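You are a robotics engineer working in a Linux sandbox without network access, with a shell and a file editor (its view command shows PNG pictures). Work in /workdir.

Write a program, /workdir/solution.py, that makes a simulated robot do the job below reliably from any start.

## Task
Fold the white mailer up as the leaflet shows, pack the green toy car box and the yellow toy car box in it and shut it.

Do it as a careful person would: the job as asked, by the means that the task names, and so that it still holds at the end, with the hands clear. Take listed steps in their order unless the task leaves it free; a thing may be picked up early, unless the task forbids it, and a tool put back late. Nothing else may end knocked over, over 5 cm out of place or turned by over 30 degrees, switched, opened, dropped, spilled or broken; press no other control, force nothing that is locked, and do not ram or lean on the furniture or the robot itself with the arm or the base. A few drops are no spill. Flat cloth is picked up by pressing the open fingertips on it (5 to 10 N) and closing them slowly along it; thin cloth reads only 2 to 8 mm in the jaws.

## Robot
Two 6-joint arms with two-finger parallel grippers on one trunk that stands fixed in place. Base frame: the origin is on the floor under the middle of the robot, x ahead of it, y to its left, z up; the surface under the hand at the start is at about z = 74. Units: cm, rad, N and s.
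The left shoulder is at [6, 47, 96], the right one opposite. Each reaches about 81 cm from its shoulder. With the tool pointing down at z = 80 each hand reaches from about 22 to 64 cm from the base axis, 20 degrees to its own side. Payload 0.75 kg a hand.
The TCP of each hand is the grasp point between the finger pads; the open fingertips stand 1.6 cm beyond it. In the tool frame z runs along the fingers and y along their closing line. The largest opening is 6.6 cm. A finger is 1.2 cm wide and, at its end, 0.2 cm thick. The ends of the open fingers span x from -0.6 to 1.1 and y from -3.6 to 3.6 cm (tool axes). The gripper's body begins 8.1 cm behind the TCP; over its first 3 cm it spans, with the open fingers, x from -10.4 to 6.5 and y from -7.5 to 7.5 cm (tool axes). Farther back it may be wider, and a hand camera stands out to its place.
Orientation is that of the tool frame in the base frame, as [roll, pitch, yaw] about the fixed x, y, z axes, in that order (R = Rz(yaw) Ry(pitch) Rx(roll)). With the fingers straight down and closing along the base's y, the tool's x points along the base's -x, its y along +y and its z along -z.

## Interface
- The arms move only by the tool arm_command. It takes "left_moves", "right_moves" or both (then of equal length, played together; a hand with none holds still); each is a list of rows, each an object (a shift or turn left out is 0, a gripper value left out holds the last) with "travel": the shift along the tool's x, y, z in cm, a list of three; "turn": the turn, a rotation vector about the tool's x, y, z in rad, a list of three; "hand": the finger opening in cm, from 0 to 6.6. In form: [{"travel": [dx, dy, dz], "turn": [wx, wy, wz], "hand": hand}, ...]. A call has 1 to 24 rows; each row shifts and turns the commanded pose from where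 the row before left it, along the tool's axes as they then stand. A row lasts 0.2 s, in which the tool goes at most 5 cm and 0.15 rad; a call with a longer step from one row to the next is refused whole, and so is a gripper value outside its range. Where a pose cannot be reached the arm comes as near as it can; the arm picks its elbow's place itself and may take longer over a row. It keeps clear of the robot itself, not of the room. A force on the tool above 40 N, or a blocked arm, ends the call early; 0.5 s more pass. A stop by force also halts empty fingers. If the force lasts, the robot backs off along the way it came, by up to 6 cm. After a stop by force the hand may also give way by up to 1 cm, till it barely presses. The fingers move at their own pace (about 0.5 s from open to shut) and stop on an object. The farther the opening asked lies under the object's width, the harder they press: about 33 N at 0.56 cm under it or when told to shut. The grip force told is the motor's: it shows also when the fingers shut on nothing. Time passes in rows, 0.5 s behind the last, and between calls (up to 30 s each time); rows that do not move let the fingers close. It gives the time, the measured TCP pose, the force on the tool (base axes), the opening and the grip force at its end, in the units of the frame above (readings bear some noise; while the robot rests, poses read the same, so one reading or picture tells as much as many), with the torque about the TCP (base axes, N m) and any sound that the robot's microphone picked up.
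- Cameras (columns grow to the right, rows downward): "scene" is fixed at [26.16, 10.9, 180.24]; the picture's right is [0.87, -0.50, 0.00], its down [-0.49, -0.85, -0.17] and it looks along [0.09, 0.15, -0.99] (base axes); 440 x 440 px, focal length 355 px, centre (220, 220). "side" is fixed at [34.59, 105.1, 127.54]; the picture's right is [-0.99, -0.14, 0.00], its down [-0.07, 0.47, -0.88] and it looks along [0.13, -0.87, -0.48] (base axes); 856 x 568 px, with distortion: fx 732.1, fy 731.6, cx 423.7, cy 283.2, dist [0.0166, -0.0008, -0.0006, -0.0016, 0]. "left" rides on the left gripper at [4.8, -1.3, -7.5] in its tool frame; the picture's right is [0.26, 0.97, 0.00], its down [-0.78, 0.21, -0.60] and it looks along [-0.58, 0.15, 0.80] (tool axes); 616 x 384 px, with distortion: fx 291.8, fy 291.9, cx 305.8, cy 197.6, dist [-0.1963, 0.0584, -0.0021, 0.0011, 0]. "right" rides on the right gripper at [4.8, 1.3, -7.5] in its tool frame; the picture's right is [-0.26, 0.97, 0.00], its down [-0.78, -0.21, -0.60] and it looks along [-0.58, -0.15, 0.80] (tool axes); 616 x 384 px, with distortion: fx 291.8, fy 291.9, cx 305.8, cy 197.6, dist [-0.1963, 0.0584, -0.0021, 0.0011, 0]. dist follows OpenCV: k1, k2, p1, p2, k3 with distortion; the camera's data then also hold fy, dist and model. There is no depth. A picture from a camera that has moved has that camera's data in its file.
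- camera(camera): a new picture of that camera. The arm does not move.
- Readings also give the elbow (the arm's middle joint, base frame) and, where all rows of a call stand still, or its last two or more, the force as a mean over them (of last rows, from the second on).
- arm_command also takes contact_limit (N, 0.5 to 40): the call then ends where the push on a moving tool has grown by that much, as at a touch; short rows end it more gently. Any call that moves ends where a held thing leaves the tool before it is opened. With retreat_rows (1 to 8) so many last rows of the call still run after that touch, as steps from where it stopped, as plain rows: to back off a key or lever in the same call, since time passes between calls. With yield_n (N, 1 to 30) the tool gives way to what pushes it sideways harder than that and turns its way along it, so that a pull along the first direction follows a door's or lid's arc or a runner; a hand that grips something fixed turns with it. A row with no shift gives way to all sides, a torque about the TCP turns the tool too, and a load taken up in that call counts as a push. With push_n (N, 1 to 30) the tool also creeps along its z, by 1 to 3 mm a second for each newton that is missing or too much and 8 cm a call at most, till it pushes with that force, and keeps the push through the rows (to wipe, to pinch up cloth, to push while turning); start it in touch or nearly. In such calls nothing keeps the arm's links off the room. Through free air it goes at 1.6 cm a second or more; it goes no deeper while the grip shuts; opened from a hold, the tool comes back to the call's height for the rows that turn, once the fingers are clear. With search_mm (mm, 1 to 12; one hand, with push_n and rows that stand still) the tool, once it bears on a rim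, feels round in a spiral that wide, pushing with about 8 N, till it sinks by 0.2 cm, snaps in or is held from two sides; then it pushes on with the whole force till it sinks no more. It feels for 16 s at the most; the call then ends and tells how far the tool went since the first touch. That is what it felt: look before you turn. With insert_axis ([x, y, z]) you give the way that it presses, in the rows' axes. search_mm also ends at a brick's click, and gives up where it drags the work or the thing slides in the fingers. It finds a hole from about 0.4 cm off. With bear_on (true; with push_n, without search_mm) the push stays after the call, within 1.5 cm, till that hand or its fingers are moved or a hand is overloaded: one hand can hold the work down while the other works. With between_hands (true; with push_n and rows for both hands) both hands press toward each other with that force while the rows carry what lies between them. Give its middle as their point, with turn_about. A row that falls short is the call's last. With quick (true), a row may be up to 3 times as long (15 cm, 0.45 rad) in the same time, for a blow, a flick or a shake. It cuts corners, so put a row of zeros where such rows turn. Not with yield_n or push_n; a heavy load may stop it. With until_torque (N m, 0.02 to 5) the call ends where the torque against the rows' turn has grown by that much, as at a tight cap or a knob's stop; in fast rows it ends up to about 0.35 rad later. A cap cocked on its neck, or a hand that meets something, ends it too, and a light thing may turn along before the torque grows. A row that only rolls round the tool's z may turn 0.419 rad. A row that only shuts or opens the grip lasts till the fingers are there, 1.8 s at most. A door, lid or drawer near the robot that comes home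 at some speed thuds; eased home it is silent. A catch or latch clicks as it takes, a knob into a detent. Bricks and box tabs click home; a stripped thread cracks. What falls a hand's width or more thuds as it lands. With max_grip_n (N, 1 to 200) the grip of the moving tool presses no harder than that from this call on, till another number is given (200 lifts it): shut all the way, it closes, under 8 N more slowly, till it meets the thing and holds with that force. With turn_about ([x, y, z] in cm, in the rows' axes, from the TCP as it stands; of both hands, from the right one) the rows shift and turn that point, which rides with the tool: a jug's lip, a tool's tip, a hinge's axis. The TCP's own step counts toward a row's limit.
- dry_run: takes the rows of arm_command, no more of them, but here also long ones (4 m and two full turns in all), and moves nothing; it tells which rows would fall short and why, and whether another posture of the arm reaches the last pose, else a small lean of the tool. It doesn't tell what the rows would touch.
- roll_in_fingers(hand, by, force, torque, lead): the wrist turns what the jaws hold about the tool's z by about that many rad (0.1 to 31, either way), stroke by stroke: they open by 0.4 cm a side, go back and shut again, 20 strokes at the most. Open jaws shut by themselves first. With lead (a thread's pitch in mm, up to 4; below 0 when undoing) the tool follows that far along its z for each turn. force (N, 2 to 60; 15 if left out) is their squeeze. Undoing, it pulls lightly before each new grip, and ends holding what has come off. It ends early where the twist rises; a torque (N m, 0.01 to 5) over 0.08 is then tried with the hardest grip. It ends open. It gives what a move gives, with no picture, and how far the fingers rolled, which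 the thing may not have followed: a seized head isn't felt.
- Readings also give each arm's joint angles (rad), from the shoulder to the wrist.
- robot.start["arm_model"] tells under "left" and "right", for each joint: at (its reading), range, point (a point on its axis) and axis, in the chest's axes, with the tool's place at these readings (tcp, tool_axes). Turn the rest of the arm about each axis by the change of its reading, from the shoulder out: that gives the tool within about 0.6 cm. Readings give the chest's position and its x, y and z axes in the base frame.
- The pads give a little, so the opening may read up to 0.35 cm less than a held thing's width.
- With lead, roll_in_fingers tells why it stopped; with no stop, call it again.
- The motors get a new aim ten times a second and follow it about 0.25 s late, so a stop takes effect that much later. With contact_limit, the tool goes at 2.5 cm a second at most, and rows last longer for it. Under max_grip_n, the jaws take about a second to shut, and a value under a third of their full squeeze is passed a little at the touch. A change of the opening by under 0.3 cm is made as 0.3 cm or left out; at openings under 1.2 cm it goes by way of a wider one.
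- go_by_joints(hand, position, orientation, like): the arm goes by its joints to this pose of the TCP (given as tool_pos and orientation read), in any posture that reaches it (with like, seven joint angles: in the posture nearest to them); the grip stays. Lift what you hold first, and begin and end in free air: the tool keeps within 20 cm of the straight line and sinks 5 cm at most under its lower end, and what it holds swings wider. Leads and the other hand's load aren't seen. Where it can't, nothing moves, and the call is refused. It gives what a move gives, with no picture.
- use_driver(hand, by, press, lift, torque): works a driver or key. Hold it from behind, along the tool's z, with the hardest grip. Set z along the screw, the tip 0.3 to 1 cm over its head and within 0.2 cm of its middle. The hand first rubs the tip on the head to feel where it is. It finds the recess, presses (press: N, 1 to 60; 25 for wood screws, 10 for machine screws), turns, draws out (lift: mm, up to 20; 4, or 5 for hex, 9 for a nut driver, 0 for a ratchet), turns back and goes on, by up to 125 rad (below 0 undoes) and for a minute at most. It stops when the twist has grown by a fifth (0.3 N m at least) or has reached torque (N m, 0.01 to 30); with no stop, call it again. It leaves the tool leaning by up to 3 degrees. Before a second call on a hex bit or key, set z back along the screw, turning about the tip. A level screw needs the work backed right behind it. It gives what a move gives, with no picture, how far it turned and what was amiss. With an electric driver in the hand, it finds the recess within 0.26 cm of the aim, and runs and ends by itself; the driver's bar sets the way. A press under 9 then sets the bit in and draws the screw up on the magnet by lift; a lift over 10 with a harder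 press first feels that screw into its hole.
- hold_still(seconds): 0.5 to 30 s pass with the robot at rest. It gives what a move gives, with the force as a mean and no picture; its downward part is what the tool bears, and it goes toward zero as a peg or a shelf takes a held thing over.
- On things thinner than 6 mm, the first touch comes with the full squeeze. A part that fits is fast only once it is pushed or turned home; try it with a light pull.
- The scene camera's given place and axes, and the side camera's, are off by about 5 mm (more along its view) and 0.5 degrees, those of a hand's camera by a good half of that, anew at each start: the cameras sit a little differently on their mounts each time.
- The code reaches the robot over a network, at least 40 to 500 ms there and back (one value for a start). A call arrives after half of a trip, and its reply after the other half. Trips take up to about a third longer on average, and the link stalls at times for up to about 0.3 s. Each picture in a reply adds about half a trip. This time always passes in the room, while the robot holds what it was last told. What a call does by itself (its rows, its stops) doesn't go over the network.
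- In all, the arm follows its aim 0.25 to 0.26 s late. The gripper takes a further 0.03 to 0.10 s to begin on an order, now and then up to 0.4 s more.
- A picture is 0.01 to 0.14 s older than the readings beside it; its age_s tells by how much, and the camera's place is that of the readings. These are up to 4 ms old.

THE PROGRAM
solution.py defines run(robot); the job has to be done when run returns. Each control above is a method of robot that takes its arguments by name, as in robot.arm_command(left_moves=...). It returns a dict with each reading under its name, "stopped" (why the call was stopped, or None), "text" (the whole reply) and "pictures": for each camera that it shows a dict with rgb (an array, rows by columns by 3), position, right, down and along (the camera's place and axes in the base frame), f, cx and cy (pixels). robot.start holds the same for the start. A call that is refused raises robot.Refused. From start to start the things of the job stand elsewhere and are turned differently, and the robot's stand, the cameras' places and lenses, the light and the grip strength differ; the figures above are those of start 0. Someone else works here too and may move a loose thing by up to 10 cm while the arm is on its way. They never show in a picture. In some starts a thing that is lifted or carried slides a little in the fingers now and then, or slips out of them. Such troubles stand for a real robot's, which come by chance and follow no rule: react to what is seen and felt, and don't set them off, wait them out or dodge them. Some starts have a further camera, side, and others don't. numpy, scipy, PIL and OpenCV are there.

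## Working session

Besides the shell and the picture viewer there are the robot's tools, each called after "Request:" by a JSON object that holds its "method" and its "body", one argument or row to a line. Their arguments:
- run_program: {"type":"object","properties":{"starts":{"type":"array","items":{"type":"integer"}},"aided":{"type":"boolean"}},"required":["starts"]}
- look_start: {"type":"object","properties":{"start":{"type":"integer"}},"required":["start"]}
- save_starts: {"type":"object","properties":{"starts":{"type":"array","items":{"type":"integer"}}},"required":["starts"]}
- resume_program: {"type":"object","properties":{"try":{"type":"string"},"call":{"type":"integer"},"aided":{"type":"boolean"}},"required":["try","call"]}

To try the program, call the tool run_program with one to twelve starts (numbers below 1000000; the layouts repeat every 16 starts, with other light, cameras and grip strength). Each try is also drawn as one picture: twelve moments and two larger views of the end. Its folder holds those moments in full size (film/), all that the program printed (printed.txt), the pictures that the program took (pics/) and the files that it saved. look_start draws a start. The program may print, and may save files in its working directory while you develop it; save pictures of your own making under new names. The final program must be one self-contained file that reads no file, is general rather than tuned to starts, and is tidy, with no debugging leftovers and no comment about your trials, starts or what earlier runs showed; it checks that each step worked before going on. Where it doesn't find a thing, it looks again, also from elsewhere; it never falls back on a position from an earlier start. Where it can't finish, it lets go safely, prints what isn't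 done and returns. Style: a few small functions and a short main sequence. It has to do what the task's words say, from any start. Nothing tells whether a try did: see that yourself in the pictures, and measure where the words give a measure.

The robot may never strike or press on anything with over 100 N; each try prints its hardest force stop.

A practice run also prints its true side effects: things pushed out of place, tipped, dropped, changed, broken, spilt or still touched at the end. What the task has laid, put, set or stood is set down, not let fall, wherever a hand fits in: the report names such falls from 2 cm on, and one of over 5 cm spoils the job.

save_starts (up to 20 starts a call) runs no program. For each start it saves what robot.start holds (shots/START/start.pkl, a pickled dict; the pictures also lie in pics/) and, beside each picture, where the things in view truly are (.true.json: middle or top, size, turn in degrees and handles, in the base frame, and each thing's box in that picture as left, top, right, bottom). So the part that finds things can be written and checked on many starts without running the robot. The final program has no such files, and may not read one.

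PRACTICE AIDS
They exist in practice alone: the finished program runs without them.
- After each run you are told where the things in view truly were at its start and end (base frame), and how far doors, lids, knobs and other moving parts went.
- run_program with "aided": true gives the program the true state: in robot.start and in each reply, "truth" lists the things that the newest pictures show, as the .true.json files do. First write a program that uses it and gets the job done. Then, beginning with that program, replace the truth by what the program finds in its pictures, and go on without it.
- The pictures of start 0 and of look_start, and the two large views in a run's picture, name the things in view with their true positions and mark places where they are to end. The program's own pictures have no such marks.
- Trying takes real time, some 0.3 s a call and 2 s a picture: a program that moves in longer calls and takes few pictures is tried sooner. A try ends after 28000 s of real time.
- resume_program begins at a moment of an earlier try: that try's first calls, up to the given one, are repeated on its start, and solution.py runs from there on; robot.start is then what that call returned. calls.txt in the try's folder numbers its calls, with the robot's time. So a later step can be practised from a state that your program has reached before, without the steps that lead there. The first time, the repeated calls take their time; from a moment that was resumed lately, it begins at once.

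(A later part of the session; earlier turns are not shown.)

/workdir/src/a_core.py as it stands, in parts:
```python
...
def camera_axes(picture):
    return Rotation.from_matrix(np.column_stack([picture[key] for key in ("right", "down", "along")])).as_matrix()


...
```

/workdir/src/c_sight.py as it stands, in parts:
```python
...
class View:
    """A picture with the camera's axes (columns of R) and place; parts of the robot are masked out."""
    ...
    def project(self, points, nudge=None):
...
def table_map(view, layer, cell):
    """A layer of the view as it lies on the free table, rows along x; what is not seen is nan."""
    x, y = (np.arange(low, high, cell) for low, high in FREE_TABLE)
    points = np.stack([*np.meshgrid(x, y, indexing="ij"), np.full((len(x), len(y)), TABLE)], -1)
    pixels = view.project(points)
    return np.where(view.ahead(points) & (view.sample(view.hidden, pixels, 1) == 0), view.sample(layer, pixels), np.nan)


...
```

View /workdir/view/a.png

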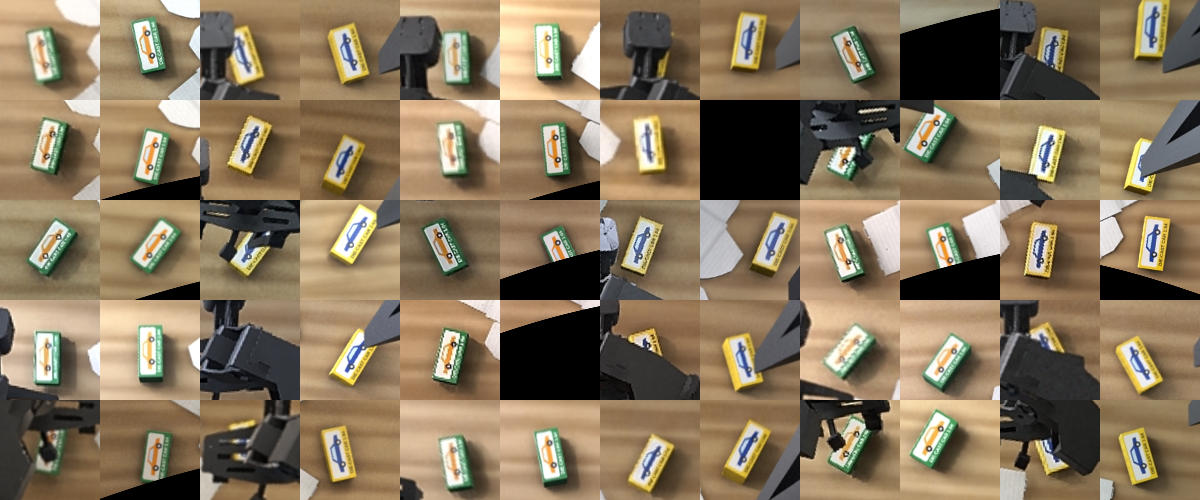

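```bash
cd /workdir; cat > /tmp/t2.py <<'E'
import sys; sys.path.insert(0,'/workdir/dev')
from dv import *
tiles=[]
for s in range(15):
    st=pickle.load(open(f'/workdir/shots/{s}/start.pkl','rb')); row=[]
    for name in('green','yellow'):
      for cam in('scene','left' if name=='green' else 'right'):
        p=st['pictures'][cam]; T=json.load(open(f'/workdir/shots/{s}/pics/000_scene.true.json'))['things']+json.load(open(f'/workdir/shots/{s}/pics/000_side.true.json'))['things']
        m=[t for t in T if t['name'].startswith(name+' toy')]
        if not m: row.append(np.zeros((100,100,3),'u1')); continue
        v=View(p,camera_axes(p),np.array(p['position'])); g=np.linspace(8,-8,100)
        c=v.rgb+12; a=np.log(c[...,1]/c[...,0]); b=np.log(c[...,1]/c[...,2])
        ta,tb=table_map(v,a,1),table_map(v,b,1); w=(tb-ta)>0.35
        a-=np.median(ta[w]); b-=np.median(tb[w]); print(s,cam,np.median(ta[w]).round(2),np.median(tb[w]).round(2),np.percentile(tb[w],[5,95]).round(2),end=' | ')
        im=np.dstack([(b<-.55),(a>.33)&(b>-.45),(b>.25)&(a>-.06)]).astype('u1')*255
        P=np.stack([*np.meshgrid(m[0]['centre'][0]+g,m[0]['centre'][1]+g,indexing='ij'),np.full((100,100),75.8)],-1); q=v.project(P).astype('f4')
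        t=cv2.remap(im,q[...,0],q[...,1],cv2.INTER_LINEAR); t[0]=t[:,0]=90; row.append(t)
    tiles.append(np.hstack(row)); print()
cv2.imwrite('/workdir/view/a.png',np.vstack([np.hstack(tiles[i:i+3]) for i in range(0,15,3)]))
E
python3 /tmp/t2.py 2>&1 | cut -c1-150 | head -16
```

```text
numpy/_core/fromnumeric.py:3860: RuntimeWarning: Mean o
  return _methods._mean(a, axis=axis, dtype=dtype,
numpy/_core/_methods.py:144: RuntimeWarning: invalid va
  ret = ret.dtype.type(ret / rcount)
0 scene -0.19 0.29 [0.23 0.33] | 0 left -0.14 0.25 [0.23 0.28] | 0 scene -0.19 0.29 [0.23 0.33] | 0 right -0.17 0.27 [0.23 0.32] | 
1 scene -0.18 0.28 [0.22 0.32] | 1 left -0.18 0.27 [0.22 0.32] | 1 scene -0.18 0.28 [0.22 0.32] | 1 right -0.19 0.28 [0.24 0.33] | 
2 scene -0.16 0.26 [0.22 0.3 ] | Traceback (most recent call last):
  File "/tmp/t2.py", line 14, in <module>
    a-=np.median(ta[w]); b-=np.median(tb[w]); print(s,cam,np.median(ta[w]).round(2),np.median(tb[w]).round(2),np.percentile(tb[w],[5,95]).round(2),end
                                                                                                              ~~~~~~~~~~~~~^^^^^^^^^^^^^^
    return _quantile_unchecked(
        a, q, axis, out, overwrite_input, method, keepdims, weights)
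    return _ureduce(a,
                    func=_quantile_ureduce_func,
```

View /workdir/view/a.png

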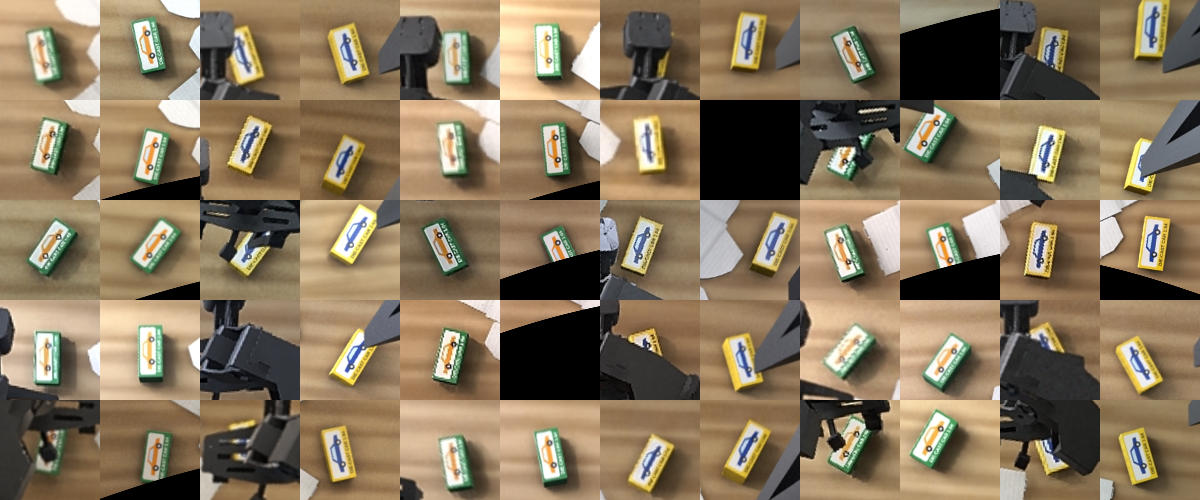

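```bash
cd /workdir && ls -la . src dev && wc -l src/*.py dev/*.py && cat src/a_core.py
```

```text
.:
total 52
drwxr-xr-x 10 agent agent 4096 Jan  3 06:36 .
drwxr-xr-x 22 root  root  4096 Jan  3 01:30 ..
drwxr-xr-x  3 agent agent 4096 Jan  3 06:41 dev
drwxr-xr-x  2 agent agent 4096 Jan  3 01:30 pics
drwxr-xr-x 42 agent agent 4096 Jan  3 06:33 runs
drwxr-xr-x 18 agent agent 4096 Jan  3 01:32 shots
-rw-r--r--  1 agent agent  968 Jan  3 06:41 solution.py
drwxr-xr-x  2 agent agent 4096 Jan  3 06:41 src
drwxr-xr-x  2 agent agent 4096 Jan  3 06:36 src_ctx5a
drwxr-xr-x  3 agent agent 4096 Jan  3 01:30 start0
drwxr-xr-x  2 agent agent 4096 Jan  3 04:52 view

dev:
total 84
drwxr-xr-x  3 agent agent 4096 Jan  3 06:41 .
drwxr-xr-x 10 agent agent 4096 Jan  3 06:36 ..
drwxr-xr-x  2 agent agent 4096 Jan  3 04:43 __pycache__
-rw-r--r--  1 agent agent 6267 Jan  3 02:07 bot.py
-rw-r--r--  1 agent agent  686 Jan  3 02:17 cal.py
-rw-r--r--  1 agent agent 1705 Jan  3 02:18 cal2.py
-rw-r--r--  1 agent agent 3806 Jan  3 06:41 dv.py
-rw-r--r--  1 agent agent 3004 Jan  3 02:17 flat.py
-rw-r--r--  1 agent agent 1199 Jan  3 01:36 geom0.py
-rw-r--r--  1 agent agent 2250 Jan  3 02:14 kin.py
-rw-r--r--  1 agent agent 2430 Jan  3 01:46 lib.py
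-rw-r--r--  1 agent agent 5863 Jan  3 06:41 mock.py
-rw-r--r--  1 agent agent 1251 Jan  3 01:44 mont.py
-rw-r--r--  1 agent agent 1492 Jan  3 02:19 outline.py
-rw-r--r--  1 agent agent  321 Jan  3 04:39 qs.py
-rw-r--r--  1 agent agent  512 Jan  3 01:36 startposes.npy
-rw-r--r--  1 agent agent  874 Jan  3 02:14 stiff.py
-rw-r--r--  1 agent agent  435 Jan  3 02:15 stiff2.py
-rw-r--r--  1 agent agent  795 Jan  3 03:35 tr.py

src:
total 76
drwxr-xr-x  2 agent agent  4096 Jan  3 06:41 .
drwxr-xr-x 10 agent agent  4096 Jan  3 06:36 ..
-rw-r--r--  1 agent agent 16536 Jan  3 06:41 a_core.py
-rw-r--r--  1 agent agent  2276 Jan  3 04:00 b_model.py
-rw-r--r--  1 agent agent 11566 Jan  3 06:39 c_sight.py
-rw-r--r--  1 agent agent  2715 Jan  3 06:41 d_mailer.py
-rw-r--r--  1 agent agent 12429 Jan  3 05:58 e_fold.py
-rw-r--r--  1 agent agent  1770 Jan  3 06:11 f_pack.py
-rw-r--r--  1 agent agent  5227 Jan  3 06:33 g_lid.py
  359 src/a_core.py
   44 src/b_model.py
  215 src/c_sight.py
   55 src/d_mailer.py
  247 src/e_fold.py
   44 src/f_pack.py
  123 src/g_lid.py
  115 dev/bot.py
   13 dev/cal.py
   28 dev/cal2.py
   71 dev/dv.py
   38 dev/flat.py
   28 dev/geom0.py
   46 dev/kin.py
   46 dev/lib.py
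   98 dev/mock.py
   19 dev/mont.py
   23 dev/outline.py
    6 dev/qs.py
   16 dev/stiff.py
    9 dev/stiff2.py
   16 dev/tr.py
 1659 total
"""Fold the white mailer, pack the two toy car boxes in it and shut it."""
import re
from collections import namedtuple

import cv2
import numpy as np
from scipy.ndimage import gaussian_filter, map_coordinates
from scipy.optimize import least_squares
from scipy.spatial.transform import Rotation

TABLE = 74.0
X, Y, Z = np.eye(3)


class Failure(Exception):
    """A step that could not be done."""


# ---------------------------------------------------------------- geometry

def unit(v):
    return np.asarray(v, float) / np.linalg.norm(v)


def turn(axis, degrees):
    return cv2.Rodrigues(np.asarray(axis, float) * np.radians(degrees))[0]


def rotvec(R):
    return Rotation.from_matrix(R).as_rotvec()


def spin(vector):
    return cv2.Rodrigues(np.asarray(vector, float))[0]


def aim(fingers, camera):
    """Tool axes with the fingers along one direction and the hand's camera toward another."""
    z = unit(fingers)
    y = unit(np.cross(z, camera))
    return np.column_stack([np.cross(y, z), y, z])


def camera_axes(picture):
    return Rotation.from_matrix(np.column_stack([picture[key] for key in ("right", "down", "along")])).as_matrix()


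class Frame:
    """Axes on the table: u to the mailer's right, v to its back, w up; `side` -1 mirrors u."""

    def __init__(self, x, y, yaw, side=1):
        self.place, self.side = np.array([x, y, yaw], float), side
        self.origin = np.array([x, y, TABLE])
        self.axes = turn(Z, yaw) @ np.diag([side, 1.0, 1.0])

    def __call__(self, point):
        return self.origin + np.asarray(point, float) @ self.axes.T

    def local(self, point):
        return (point - self.origin) @ self.axes

    def seen_by(self, arm):
        """The same axes with u pointing to that arm's side."""
        return Frame(*self.place, arm.side)

    def pose(self, point, fingers, camera, grip=0.0, finger=None, force=None):
        """Fingertips at a point; with `finger`, the one that lies that way is put there."""
        R = aim(self.axes @ fingers, self.axes @ camera)
        tip = self(point)
        if finger is not None:
            tip = tip - R[:, 1] * np.sign(R[:, 1] @ self.axes @ finger) * grip / 2
        return Pose(tip, R, grip, None if force is None else self.axes @ force)


def down(lean, toward=0.0):
    """Direction of fingers whose hand leans by `lean` degrees, to u (toward = 0) or to v (90)."""
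    return -turn(Z, toward) @ turn(Y, lean) @ Z


# ---------------------------------------------------------------- arms

SHOULDER = np.array([6.0, -47.0, 96.0])
JOINT_AXES = [Z, Y, Y, Z, Y, Z]
LINKS = np.array([[0, 0, 0], [5.955, 0, 30], [0, 0, 30], [0, 0, 0], [0, 0, 0], [0, 0, 19.97]])
JOINT_LOW = np.array([-3.054, -1.815, 0.035, -3.054, -1.833, -3.054])
JOINT_HIGH = np.array([3.054, 1.222, 3.107, 3.054, 2.199, 3.054])
POSTURE = np.array([0.8, 0.5, 1.2, 0, 1.5, 0])          # the wrist's usual branch
STIFFNESS = np.array([85, 300, 250, 30, 66, 20.0])      # N m / rad
SAG = np.radians([0, 2.35, 1.4, 3, 5, 0])               # per unit of gravity load
FRICTION = np.radians([0.22, 0, 0.3, 0.13, 0.15, 0.25])
LOAD_FRICTION = np.radians([0, 1.3, 1.0, 0, 0, 0])
TIP = 1.6                                               # fingertips beyond the TCP
OPEN = 6.6
FINGER = np.array([[x * k, y, z] for k in (1, -1) for x, y, z in [   # corners, from the tip of its pad
    (0.6, 0, 0), (0.6, 0.25, 0), (2.9, 0.4, -6.3), (2.9, 2.7, -6.3), (2, 0.6, -9.3), (2, 2.7, -9.3)]])
PALM = np.array([[x, y * k, z] for k in (1, -1) for x, y, z in [     # corners, from the fingertips
    (1.8, 7.5, -9.3), (-1.8, 7.5, -9.3), (1.8, 7.5, -12), (-1.8, 7.5, -12), (6.5, 2.5, -8.8), (6.5, 2.5, -11.2),
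    (-10.4, 2.3, -11), (-10.4, 2.3, -15.5), (-6, 2.3, -11)]])
CUBE = np.array([[x, y, z] for x in (1, -1) for y in (1, -1) for z in (1, -1)])
PLATFORM = 16.9, 83.0                                   # face and top of the robot's own base

Pose = namedtuple("Pose", "tip R grip force", defaults=(None, None))


def chain(q):
    """TCP pose of the right arm, with the place and axis of each joint."""
    p, R, places, axes = SHOULDER, np.eye(3), [], []
    for angle, axis, link in zip(q, JOINT_AXES, LINKS):
        places.append(p)
        axes.append(R @ axis)
        R = R @ spin(axis * angle)
        p = p + R @ link
    return p, R, np.array(places), np.array(axes)


def solve_chain(p, R, near):
    """Joint angles of the right arm for a TCP pose, in the posture nearest to `near`."""
    wrist = p - R @ LINKS[5] - SHOULDER
    upper, fore, kink = np.linalg.norm(LINKS[1]), LINKS[2, 2], np.arctan2(LINKS[1, 0], LINKS[1, 2])
    bend = np.arccos(np.clip((wrist @ wrist - upper ** 2 - fore ** 2) / (2 * upper * fore), -1, 1))
    waist = np.arctan2(wrist[1], wrist[0])
    lift = np.arctan2(np.hypot(*wrist[:2]), wrist[2]) - np.arctan2(fore * np.sin(bend), upper + fore * np.cos(bend))
    W = (spin(Z * waist) @ spin(Y * (lift + bend))).T @ R
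    roll, pitch, twist = np.arctan2(W[1, 2], W[0, 2]), np.arccos(np.clip(W[2, 2], -1, 1)), np.arctan2(W[2, 1], -W[2, 0])
    options = [np.array([waist, lift - kink, bend + kink, roll + k * np.pi, pitch * (1 - 2 * k), twist + k * np.pi])
               for k in (0, 1)]
    options = [near + (q - near + np.pi) % (2 * np.pi) - np.pi for q in options]
    return min(options, key=lambda q: np.abs(q - near) @ [0, 0, 0, 1, 3, 0.3])


class Arm:
    """One arm: where its fingertips truly are, and what to command to bring them somewhere.

    The left arm is the mirror image of the right one. `offset` holds the errors of the joint
    readings; sag, friction and the wanted push are fed forward through the joints' stiffness.
    """

    def __init__(self, name, reply):
        self.name = name
        self.side = 1 if name == "right" else -1
        self.mirror = np.diag([1.0, self.side, 1.0])
        self.home = np.array([36, 5 - 22 * self.side, TABLE + 14])
        self.offset = np.zeros(6)
        self.mount = np.zeros(6)
        self.bias = np.zeros(6)
        self.slip = np.zeros(6)
        self.push = np.zeros(3)
        self.read(reply)
        self.resync()
        (p, R), picture = self.read_pose, reply["pictures"][name]
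        self.lens_axes, self.lens_place = R.T @ camera_axes(picture), R.T @ (picture["position"] - p)

    def forward(self, q):
        p, R = chain(q)[:2]
        return self.mirror @ p, self.mirror @ R @ self.mirror

    def inverse(self, p, R, near):
        return solve_chain(self.mirror @ p, self.mirror @ R @ self.mirror, near)

    def read(self, reply):
        get = lambda key: np.array(reply[f"{self.name}_{key}"], float)
        self.read_pose = get("tool_pos"), Rotation.from_euler("xyz", get("orientation")).as_matrix()
        self.q = np.delete(get("joint angles"), 2)
        exact = self.inverse(*self.read_pose, self.q)
        if np.abs(exact - self.q).max() < 0.01:
            self.q = exact
        self.force, self.moment = get("contact_force"), get("moment")
        self.width = float(get("width"))

    def true_pose(self, q):
        p, R = self.forward(q + self.offset)
        return Pose(p + TIP * R[:, 2], R)

    @property
    def now(self):
        return self.true_pose(self.q)

    @property
    def goal(self):
        return self.true_pose(self.aimed)

    def lens(self, q):
        """Axes and place of the hand's camera."""
        p, R = self.forward(q + self.offset)
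        return R @ spin(self.mount[:3]) @ self.lens_axes, p + R @ (self.lens_place + self.mount[3:])

    def hulls(self):
        """Corners of the arm's parts: both fingers, then the rest."""
        (tip, R), joints = self.now[:2], chain(self.q + self.offset)[2] @ self.mirror
        fingers = [tip + (FINGER + self.width / 2 * Y) * [1, k, 1] @ R.T for k in (1, -1)]
        line = [*joints[1:4], tip - 12 * R[:, 2]]
        return fingers + [tip + PALM @ R.T] + [np.r_[a + 3.3 * CUBE, b + 3.3 * CUBE] for a, b in zip(line, line[1:])]

    def joints_for(self, pose, near):
        return self.inverse(pose.tip - TIP * pose.R[:, 2], pose.R, near + self.offset) - self.offset

    def lead(self, q, slip, push):
        """How far the command has to run ahead of the joints."""
        p, R, places, axes = chain(q)
        lever = lambda point: np.cross(axes, point - places)
        joint = np.arange(6)
        load = -(0.5 * (joint < 2) * lever(places[2])[:, 2] + (joint < 3) * lever(places[3])[:, 2]
                 + np.cross(axes, R @ [-1, 0, 9])[:, 2]) / 100
        torque = lever(p + TIP * R[:, 2]) @ (self.mirror @ push) / 100
        return -SAG * load + slip * (FRICTION + LOAD_FRICTION * np.abs(load)) + torque / STIFFNESS

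    def resync(self):
        """Estimate the commanded pose from the readings, as needed after a stopped call."""
        p, R, places, axes = chain(self.q)
        torque = np.cross(axes, p - places) @ (self.mirror @ self.force) / 100
        torque += axes @ (self.side * self.mirror @ self.moment)
        self.aimed, self.slip, self.bias, self.push = self.q, np.zeros(6), np.zeros(6), np.zeros(3)
        self.command = self.q + self.lead(self.q, self.slip, self.push) - torque / STIFFNESS

    def learn(self):
        """In free air, take up what is left between aim and reading."""
        rest = self.command - self.q - self.lead(self.q, self.slip, self.push)
        if np.abs(rest).max() > 0.03:
            self.resync()
        else:
            self.bias, self.aimed = rest, self.q

    def row(self, q, grip, push):
        """The next row of arm_command, which brings the joints to q."""
        self.slip = np.clip(self.slip + (q - self.aimed) / 0.0015, -1, 1)
        p0, R0 = self.forward(self.command)
        self.aimed, self.push = q, push
        self.command = q + self.bias + self.lead(q, self.slip, push)
        p1, R1 = self.forward(self.command)
        row = {"travel": (R0.T @ (p1 - p0)).tolist(), "turn": rotvec(R0.T @ R1).tolist()}
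        return row if grip is None else dict(row, hand=float(grip))


def within_reach(q, margin=0.05):
    return bool((q > JOINT_LOW + margin).all() and (q < JOINT_HIGH - margin).all() and q[2] > 0.4)


def clear_of_platform(pose):
    corners = pose.tip + np.r_[PALM, FINGER + 3.3 * Y, -FINGER * [1, 1, -1] - 3.3 * Y] @ pose.R.T
    return bool(((corners[:, 0] > PLATFORM[0] + 2) | (corners[:, 2] > PLATFORM[1] + 3.5)).all())


class Rig:
    """Both arms of the robot, moved by way points of their true fingertips."""

    def __init__(self, robot):
        self.robot = robot
        self.left, self.right = Arm("left", robot.start), Arm("right", robot.start)
        self.arms = self.left, self.right
        scene = robot.start["pictures"]["scene"]
        self.scene_pose = camera_axes(scene), np.array(scene["position"], float)
        self.reply, self.clicks = robot.start, 0

    def move(self, ways, speed=15.0, by_joints=False, resume=3, **options):
        """Move each arm of `ways` through its poses, the arms keeping step; False if it was cut short.

        Card that slides off a finger reads as a lost grip and stops the call; then the way is resumed.
        """
        ways = {arm: [way] if isinstance(way, Pose) else list(way) for arm, way in ways.items()}
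        tracks, leg_of_row = {arm: [(arm.aimed, None, arm.push)] for arm in ways}, []
        for k in range(max(map(len, ways.values()))):
            legs = {arm: (arm.true_pose(tracks[arm][-1][0]), way[min(k, len(way) - 1)]) for arm, way in ways.items()}
            count = max(self.rows_needed(arm, tracks[arm][-1], *leg, speed, by_joints) for arm, leg in legs.items())
            leg_of_row += [k] * count
            for arm, (a, b) in legs.items():
                tracks[arm] += self.leg(arm, tracks[arm][-1], a, b, count, by_joints)
        stop = self.play({arm: track[1:] for arm, track in tracks.items()}, options)
        if stop is not None and resume and "left the tool" in self.reply["text"]:
            rest = {arm: way[min(leg_of_row[stop], len(way) - 1):] for arm, way in ways.items()}
            return self.move(rest, speed, by_joints, resume - 1, **options)
        return stop is None

    @staticmethod
    def rows_needed(arm, last, a, b, speed, by_joints):
        q, _, push = last
        rows = max(np.linalg.norm(b.tip - a.tip) / min(0.2 * speed, 3.0), np.linalg.norm(rotvec(a.R.T @ b.R)) / 0.1,
                   np.linalg.norm(push - (0 if b.force is None else b.force)) / 5)
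        if by_joints:
            rows = max(rows, np.abs(arm.joints_for(b, POSTURE) - q) @ [17, 17, 14, 9, 9, 9] * 0.7)
        return max(1, int(np.ceil(rows - 1e-6)))

    @staticmethod
    def leg(arm, last, a, b, count, by_joints):
        q0, _, push0 = last
        push1 = np.zeros(3) if b.force is None else np.asarray(b.force, float)
        q, swing, track = q0, rotvec(a.R.T @ b.R), []
        for t in np.arange(1, count + 1) / count:
            if by_joints:
                q = q0 + t * (arm.joints_for(b, POSTURE) - q0)
            else:
                q = arm.joints_for(Pose(a.tip + t * (b.tip - a.tip), a.R @ spin(t * swing)), q)
            if not within_reach(q):
                raise Failure(f"the {arm.name} arm cannot reach {b.tip.round()} {q.round(2)}")
            track.append((q, b.grip, push0 + t * (push1 - push0)))
        return track

    def play(self, tracks, options):
        """Send the tracks; gives the row at which they were stopped, or None."""
        for start in range(0, len(next(iter(tracks.values()))), 24):
            moves = {f"{arm.name}_moves": [arm.row(*step) for step in track[start:start + 24]]
                     for arm, track in tracks.items()}
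            reply = self.take(self.robot.arm_command(**moves, **options))
            if reply["stopped"] or "out of reach" in reply["text"]:
                for arm in tracks:
                    arm.resync()
                row = re.search(r"in row (\d+)", reply["text"])
                return start + (max(int(row[1]) - 1, 0) if row else 0)
        return None

    def take(self, reply):
        for arm in self.arms:
            arm.read(reply)
        self.clicks += str(reply.get("heard")).count("click")
        self.reply = reply
        return reply

    def travel(self, poses, clear=12.0):
        """Rise to `clear` above the table, go over to the poses and come down; wide turns are made at the side."""
        high = lambda pose: Pose(np.r_[pose.tip[:2], max(pose.tip[2], TABLE + clear)], pose.R, pose.grip)
        self.move({arm: high(arm.goal) for arm in poses})
        turning = [arm for arm, pose in poses.items() if np.abs(arm.joints_for(pose, POSTURE) - arm.aimed).max() > 0.8]
        if turning:
            self.move({arm: Pose(arm.home, arm.goal.R) for arm in turning}, by_joints=True)
            self.move({arm: Pose(arm.home, poses[arm].R, poses[arm].grip) for arm in turning}, by_joints=True)
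        self.move({arm: high(pose) for arm, pose in poses.items()}, by_joints=True)
        for arm in poses:
            arm.learn()
        self.move(poses)
        self.settle(poses, 0.25)

    def settle(self, poses, tolerance=0.12):
        """Move to poses in free air and correct until the fingertips are there."""
        for _ in range(3):
            poses = {arm: pose for arm, pose in poses.items() if np.linalg.norm(arm.now.tip - pose.tip) > tolerance}
            if not poses:
                break
            for arm in poses:
                arm.learn()
            self.move(poses)

    def insist(self, poses, along=(1, 1, 1), rounds=2, limit=1.5):
        """Against a load, aim beyond the poses by what the fingertips fell short."""
        extra = {arm: np.zeros(3) for arm in poses}
        for _ in range(rounds):
            for arm, pose in poses.items():
                extra[arm] = np.clip(extra[arm] + (pose.tip - arm.now.tip) * along, -limit, limit)
            self.move({arm: pose._replace(tip=pose.tip + extra[arm]) for arm, pose in poses.items()}, speed=3)

    def grip(self, arm, width, **options):
        reply = self.take(self.robot.arm_command(**{f"{arm.name}_moves": [{"hand": width}]}, **options))
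        if reply["stopped"] or "out of reach" in reply["text"]:
            arm.resync()

    def look(self, arm=None):
        """A new view from a hand's camera, or from the scene camera."""
        name = arm.name if arm else "scene"
        picture = self.robot.camera(camera=name)["pictures"][name]
        hulls = [hull for other in self.arms for hull in other.hulls()[:2 if other is arm else None]]
        return View(picture, *(arm.lens(arm.q) if arm else self.scene_pose), hulls)
```

```bash
cd /workdir && cat src/b_model.py src/c_sight.py src/d_mailer.py
```

```text
# ---------------------------------------------------------------- the mailer

CARD = 0.28
Panel = namedtuple("Panel", "parent hinge out outline")


def cut_pattern():
    """Each panel of the flat blank: what it hangs on, where, which way it lies, and its outline."""
    both = lambda half: half + [(-u, v) for u, v in half[::-1]]
    along = lambda half: half + [(u, -v) for u, v in half[::-1]]
    ear = [(8.49, 5.6), (12.92, 5.6), (13.4, 6.05), (13.4, 9.62), (10.9, 11.04), (8.49, 11.2)]
    panels = {
        "base": Panel(None, 0, X, both([(8.83, -5.4), (8.83, 5.4)])),
        "front wall": Panel("base", 5.4, -Y, both([(0.55, -10.5), (1.08, -11.41), (8.49, -11.41), (8.49, -5.4)])),
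        "back wall": Panel("base", 5.4, Y, both([(8.49, 5.4), (8.49, 11.5)])),
        "lid": Panel("back wall", 11.5, Y, both([(7.7, 11.5), (7.7, 21.9)])),
        "tuck": Panel("lid", 21.9, Y, both([(7.24, 21.9), (7.24, 25.4), (6.94, 26.32), (6.24, 27.09), (5.25, 27.43)])),
    }
    for hand, side in (("right", 1), ("left", -1)):
        for name, parent, hinge, outline in [
            ("front ear", "front wall", 8.49, [(u, -v) for u, v in ear]),
            ("back ear", "back wall", 8.49, ear),
            ("wing", "lid", 7.7, [(7.7, 11.7), (9.0, 11.95), (10.3, 12.8), (11.6, 14.2), (12.86, 16.15), (12.86, 19.42), (7.7, 21.22)]),
            ("outer wall", "base", 8.83, along([(8.83, 5.49), (14.95, 5.49)])),
            ("wall top", f"{hand} outer wall", 14.95, along([(14.95, 5.09), (15.61, 5.06)])),
            ("inner wall", f"{hand} wall top", 15.61, along([(15.61, 5.06), (21.31, 4.78), (21.31, 3.7), (21.6, 3.6), (21.6, 1.9), (21.31, 1.8)])),
        ]:
            panels[f"{hand} {name}"] = Panel(parent, hinge, side * X, [(side * u, v) for u, v in outline])
    return panels


PANELS = cut_pattern()


def place_panels(folds):
    """Rotation and shift of each panel in the mailer's axes, for fold angles in degrees."""
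    placed = {"base": (np.eye(3), np.zeros(3))}
    for name, panel in list(PANELS.items())[1:]:
        R, shift = placed[panel.parent]
        pivot, fold = panel.hinge * panel.out + CARD / 2 * Z, turn(np.cross(panel.out, Z), folds.get(name, 0.0))
        placed[name] = R @ fold, shift + R @ (pivot - fold @ pivot)
    return placed


# ---------------------------------------------------------------- seeing

NAMES = list(PANELS)
FREE_TABLE = (17.5, 65.0), (-45.0, 66.0)
CELL = 0.05


def pattern_cells(points):
    return np.clip((np.asarray(points)[..., :2] + 30) / CELL, 0, 1199)


def pattern_map():
    """The number of the panel at each place of the flat blank."""
    cells = np.full((1200, 1200), -1, np.int16)
    for index, panel in enumerate(PANELS.values()):
        cv2.fillPoly(cells, [pattern_cells(panel.outline).astype(np.int32)], index)
    return cells


def pattern_edges(step=0.45):
    """Points along each panel's outline: the panel's number, the point and the outward direction."""
    rows = []
    for index, panel in enumerate(PANELS.values()):
        outline = np.array(panel.outline)
        sense = np.sign(cv2.contourArea(outline.astype(np.float32), True))
        for a, b in zip(outline, np.roll(outline, -1, axis=0)):
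            count, (du, dv) = max(1, round(np.linalg.norm(b - a) / step)), sense * unit(b - a)
            rows += [[index, *(a + (b - a) * (k + 0.5) / count), CARD / 2, dv, -du, 0] for k in range(count)]
    rows = np.array(rows)
    return rows[:, 0].astype(int), rows[:, 1:4], rows[:, 4:]


PATTERN = pattern_map()
EDGE_PANEL, EDGE_POINT, EDGE_OUT = pattern_edges()


class Shape:
    """The mailer's panels in the room."""

    def __init__(self, frame, folds):
        placed = place_panels(folds).values()
        self.R = np.array([frame.axes @ R for R, _ in placed])
        self.shift = frame([shift for _, shift in placed])

    def world(self, panel, points):
        return np.einsum("...ij,...j->...i", self.R[panel], points) + self.shift[panel]

    def outlines(self):
        return [self.world(k, np.array([[u, v, CARD / 2] for u, v in PANELS[name].outline])) for k, name in enumerate(NAMES)]

    def cast(self, eye, points):
        """The first panel on the ray from the eye through each point (-1: none), and how far beyond the point."""
        start = np.einsum("kji,kj->ki", self.R, eye - self.shift)
        rays = np.einsum("kji,nj->nki", self.R, points - eye)
        share = (np.where(start[:, 2] > CARD / 2, CARD, 0) - start[:, 2]) / (rays[..., 2] + 1e-9)
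        cells = pattern_cells(start + share[..., None] * rays).astype(int)
        share[(PATTERN[cells[..., 1], cells[..., 0]] != np.arange(len(NAMES))) | (share < 0)] = 99
        return np.where(share.min(1) < 99, share.argmin(1), -1), (share.min(1) - 1) * np.linalg.norm(points - eye, axis=1)


class View:
    """A picture with the camera's axes (columns of R) and place; parts of the robot are masked out."""

    def __init__(self, picture, R, eye, hulls=()):
        self.R, self.eye = R, eye
        self.focal = np.array([picture["f"], picture.get("fy", picture["f"])])
        self.centre, self.dist = np.array([picture["cx"], picture["cy"]]), picture.get("dist", np.zeros(5))
        self.rgb = gaussian_filter(np.asarray(picture["rgb"], np.float32), (0.7, 0.7, 0)) + 4
        self.pale = np.minimum(self.rgb[..., 2] / self.rgb[..., 0], 1.1)          # wood is warm, card is not
        self.light = np.log(self.rgb.mean(2))
        self.hidden = np.zeros(self.pale.shape, np.uint8)
        for hull in hulls:
            self.hide(hull)

    def hide(self, corners):
        between = np.linspace(corners[:, None], corners[None], 12).reshape(-1, 3)
        between = between[self.ahead(between, 0.3)]
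        if len(between) > 2:
            outline = cv2.convexHull(np.clip(self.project(between), -3000, 3000).astype(np.int32))
            cv2.fillPoly(self.hidden, [outline], 1)
            cv2.polylines(self.hidden, [outline], True, 1, 12)

    def ahead(self, points, cosine=0.45):
        return (points - self.eye) @ self.R[:, 2] > cosine * np.linalg.norm(points - self.eye, axis=-1)

    def nudged(self, nudge):
        return spin(nudge[:3]) @ self.R, self.eye + nudge[3:]

    def project(self, points, nudge=None):
        R, eye = (self.R, self.eye) if nudge is None else self.nudged(nudge)
        local = (points - eye) @ R
        x, y = np.moveaxis(local[..., :2] / np.maximum(local[..., 2:], 1e-3), -1, 0)
        (k1, k2, p1, p2, k3), r2 = self.dist, x * x + y * y
        gain = 1 + r2 * (k1 + r2 * (k2 + r2 * k3))
        bent = [x * gain + 2 * p1 * x * y + p2 * (r2 + 2 * x * x), y * gain + p1 * (r2 + 2 * y * y) + 2 * p2 * x * y]
        return np.stack(bent, -1) * self.focal + self.centre

    def sample(self, layer, pixels, outside=np.nan):
        return map_coordinates(layer, [pixels[..., 1], pixels[..., 0]], np.float32, order=1, cval=outside)

    def on_plane(self, points, height=TABLE):
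        """Where the rays through the points meet a level plane."""
        drop = np.maximum(self.eye[2] - points[..., 2:], 1e-3)
        return self.eye + (points - self.eye) * (self.eye[2] - height) / drop

    def edges(self, shape, panels=None):
        """The mailer's edges that this view shows: panel, point on it, normal in the picture, whether wood is behind."""
        keep = np.isin(EDGE_PANEL, panels) if panels is not None else slice(None)
        panel, flat, out = EDGE_PANEL[keep], EDGE_POINT[keep], EDGE_OUT[keep]
        sight = self.eye - shape.world(panel, flat)
        sight /= np.linalg.norm(sight, axis=1, keepdims=True)
        facing = (sight * shape.R[panel, :, 2]).sum(1)
        flat = flat + np.sign(facing)[:, None] * CARD / 2 * Z
        at, inside = shape.world(panel, flat), shape.world(panel, flat - 0.2 * out)
        across = np.cross(shape.world(panel, flat + np.cross(out, Z)) - at, sight)
        across *= np.sign(((at - inside) * across).sum(1, keepdims=True)) / np.linalg.norm(across, axis=1, keepdims=True)
        pixel = self.project(at)
        tangent = self.project(shape.world(panel, flat + 0.02 * np.cross(out, Z))) - pixel
        normal = tangent[:, ::-1] * [1, -1] / (np.linalg.norm(tangent, axis=1, keepdims=True) + 1e-9)
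        normal *= np.sign(((self.project(at + 0.02 * across) - pixel) * normal).sum(1, keepdims=True))
        beside, gap = shape.cast(self.eye, at + 0.55 * across)
        flush = (beside >= 0) & (np.abs((shape.R[beside, :, 2] * shape.R[panel, :, 2]).sum(1)) > 0.9) & (gap < 2.5)
        table = self.on_plane(at + across)
        wood = (beside < 0) & np.all([(table[:, k] > low) & (table[:, k] < high) for k, (low, high) in enumerate(FREE_TABLE)], 0)
        seen = (shape.cast(self.eye, inside)[1] > -0.15) & ~flush & self.ahead(at) & (self.sample(self.hidden, pixel, 1) == 0)
        return panel[seen], flat[seen], pixel[seen], normal[seen], wood[seen]

    def contrast(self, pixel, normal, wood, offsets):
        """How much like an edge of card it looks at these offsets along the normals, from 0 to about 1."""
        line = pixel[:, None] + offsets[:, None] * normal[:, None]
        step = lambda layer: self.sample(layer, line - normal[:, None]) - self.sample(layer, line + normal[:, None])
        strength = np.where(wood[:, None], step(self.pale) / 0.16, np.abs(step(self.light)) / 0.22)
        return np.nan_to_num(strength) * (self.sample(self.hidden, line, 1) == 0)

    def match(self, shape, reach):
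        """Edges of the mailer with the pixel where each is found, within `reach` pixels."""
        panel, flat, pixel, normal, wood = self.edges(shape)
        offsets = np.arange(-reach - 0.5, reach + 0.6, 0.5)
        strength = self.contrast(pixel, normal, wood, offsets)
        peaks = (strength[:, 1:-1] >= strength[:, :-2]) & (strength[:, 1:-1] > strength[:, 2:])
        best = (np.minimum(strength[:, 1:-1], 1) * peaks * (1 - 0.4 * np.abs(offsets[1:-1]) / reach)).argmax(1)
        a, b, c = (strength[np.arange(len(best)), best + k] for k in range(3))
        offset = offsets[best + 1] + 0.25 * np.clip((a - c) / np.minimum(a - 2 * b + c, -1e-6), -1, 1)
        found = (b > 0.35) & peaks.any(1)
        weight = np.where(wood, 1.0, 0.5)
        return [array[found] for array in (panel, flat, pixel + offset[:, None] * normal, normal, weight)]

    def score(self, shape, panels=None, slack=1.5):
        """Evidence for the mailer's edges: about +0.5 for each that is there, -0.5 for each that is not."""
        _, _, pixel, normal, wood = self.edges(shape, panels)
        strength = np.clip(self.contrast(pixel, normal, wood, np.linspace(-slack, slack, 5)).max(1), 0, 1)
        return np.where(wood, strength - 0.45, 0.7 * (strength - 0.4))


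def fit(views, slacks, place, folds, flaps, reaches, place_slack=5.0):
    """Adjust the mailer's place, the angles of `flaps` and the cameras' poses until the edges agree with the views.

    Slacks tell how far each may be off (cameras: degrees, cm); gives the place and the folds.
    """
    slack = np.r_[[place_slack] * 3, [10.0] * len(flaps), np.ravel([[np.radians(a)] * 3 + [b] * 3 for a, b in slacks])]

    def unpack(z):
        x = np.zeros(len(slack))
        x[slack > 0] = z * slack[slack > 0]
        bent = {name: folds.get(name, 0.0) + change for name, change in zip(flaps, x[3:])}
        return place + x[:3], {**folds, **bent}, x[3 + len(flaps):].reshape(-1, 6)

    def errors(z, matches, scale):
        moved, bent, nudges = unpack(z)
        shape = Shape(Frame(*moved), bent)
        rows = [weight * np.arctan(((view.project(shape.world(panel, flat), nudge) - pixel) * normal).sum(1) / scale)
                for view, nudge, (panel, flat, pixel, normal, weight) in zip(views, nudges, matches)]
        return np.r_[np.concatenate(rows), z]

    z, poses = np.zeros((slack > 0).sum()), [(view.R, view.eye) for view in views]
    for reach in reaches:
        moved, bent, nudges = unpack(z)
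        matches = []
        for view, nudge, pose in zip(views, nudges, poses):
            view.R, view.eye = view.nudged(nudge)
            matches.append(view.match(Shape(Frame(*moved), bent), reach))
            view.R, view.eye = pose
        z = least_squares(errors, z, args=(matches, max(1.0, reach / 2.5)), max_nfev=8).x
    place, folds, nudges = unpack(z)
    for view, nudge in zip(views, nudges):
        view.R, view.eye = view.nudged(nudge)
    return place, folds


def table_map(view, layer, cell):
    """A layer of the view as it lies on the free table, rows along x; what is not seen is nan."""
    x, y = (np.arange(low, high, cell) for low, high in FREE_TABLE)
    points = np.stack([*np.meshgrid(x, y, indexing="ij"), np.full((len(x), len(y)), TABLE)], -1)
    pixels = view.project(points)
    return np.where(view.ahead(points) & (view.sample(view.hidden, pixels, 1) == 0), view.sample(layer, pixels), np.nan)


def search(view, place, folds, yaws, cell=0.4):
    """The place on the table where the mailer's silhouette best covers what is pale."""
    pale = table_map(view, view.pale, cell)
    wood = np.nanmedian(pale)
    card = np.nan_to_num(np.clip((pale - wood) / 0.13 - 1.2, -1, 1))
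    half, found = round(34 / cell), []
    card = np.pad(card, half).astype(np.float32)
    for yaw in yaws:
        mask = np.zeros((2 * half + 1,) * 2, np.uint8)
        for outline in Shape(Frame(*place[:2], yaw), folds).outlines():
            cells = (view.on_plane(outline)[:, :2] - place[:2]) / cell + half
            cv2.fillPoly(mask, [np.round(cells[:, ::-1]).astype(np.int32)], 1)
        template = 2.0 * mask - cv2.dilate(mask, np.ones((9, 9), np.uint8))
        _, best, _, (column, row) = cv2.minMaxLoc(cv2.matchTemplate(card, template.astype(np.float32), cv2.TM_CCORR))
        found.append((best, FREE_TABLE[0][0] + row * cell, FREE_TABLE[1][0] + column * cell, yaw))
    return np.array(max(found)[1:])


# ---------------------------------------------------------------- calibration

SURVEY = [  # fingertips, fingers and camera of the poses from which a hand sees the flat blank
    ([11, -3, 13], down(8), -Y),
    ([13, 3, 13], down(20), X),
    ([20, 0, 13], down(68, -10), Z),
    ([10, 6, 14], down(42), -X),
    ([10, 7, 12], down(18, -40), Y),
    ([12, 8, 9], down(50, 8), Y),
    ([11, -3, 7], down(48, 5), -Y),
    ([13, -6, 10], down(22, -95), X - 0.5 * Y),
]


def sight_blank(view, place):
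    """Find the pose of a hand's camera from the flat blank; False if the blank is not made out."""
    shape = Shape(Frame(*place), {})
    _, _, pixel, normal, wood = view.edges(shape)
    shifts = np.mgrid[-56:57:4, -56:57:4].reshape(2, -1).T
    pale = np.where(view.hidden > 0, np.nan, view.pale)
    probe = lambda k: view.sample(pale, shifts[:, None] + (pixel + k * normal)[wood])
    right, below = shifts[sum(np.nansum(np.clip(probe(-k) - probe(k), -0.2, 0.2), 1) for k in (4, 9, 15)).argmax()]
    view.R = view.R @ spin(np.array([below, -right, 0]) / view.focal[0] / 1.1)
    fit([view], [(8, 4)], place, {}, [], (18, 12, 8, 5, 3, 2), place_slack=0)
    score = view.score(shape)
    print('   sight', right, below, len(score), score.mean())
    return len(score) > 70 and score.mean() > 0.3


def adjust(rig, sightings):
    """Fit the errors of the joint readings, of the cameras' mounts and of the scene camera to the sightings."""
    pivot = np.array([37, 10, TABLE])
    slack = np.r_[np.tile(np.r_[np.radians([3.0] * 6 + [0.35] * 3), [0.3] * 3], 2), np.radians(0.6), 1.2, 1.2, 0.05]

    def errors(z):
        x, rows = z * slack, []
        for arm, own in zip(rig.arms, x[:24].reshape(2, 12)):
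            arm.offset, arm.mount = own[:6], own[6:]
        twist = spin(x[24] * Z)
        for arm, q, seen_axes, seen_place in sightings:
            (axes, place), tip = arm.lens(q), arm.true_pose(q).tip
            swing = twist @ seen_axes @ axes.T
            rows += [(pivot + twist @ (seen_place - pivot) + x[25:] + swing @ (tip - place) - tip) / 0.1, rotvec(swing) / 0.005]
        errors.rows = np.reshape(rows, (-1, 6))
        return np.r_[np.arcsinh(np.ravel(rows) / 2) * 2, z]

    z = least_squares(errors, np.zeros(len(slack))).x
    errors(z)
    print('adjust', np.degrees(rig.left.offset), np.degrees(rig.right.offset), rig.left.mount[3:], rig.right.mount[3:], (z * slack)[24:] * [57.3, 1, 1, 1], errors.rows.std(0) * [.1, .1, .1, .29, .29, .29])
    x = z * slack
    moved = lambda R, p: (spin(x[24] * Z) @ R, pivot + spin(x[24] * Z) @ (p - pivot) + x[25:])
    rig.scene_pose = moved(*rig.scene_pose)
    sightings[:] = [(arm, q, *moved(R, p)) for arm, q, R, p in sightings]
```

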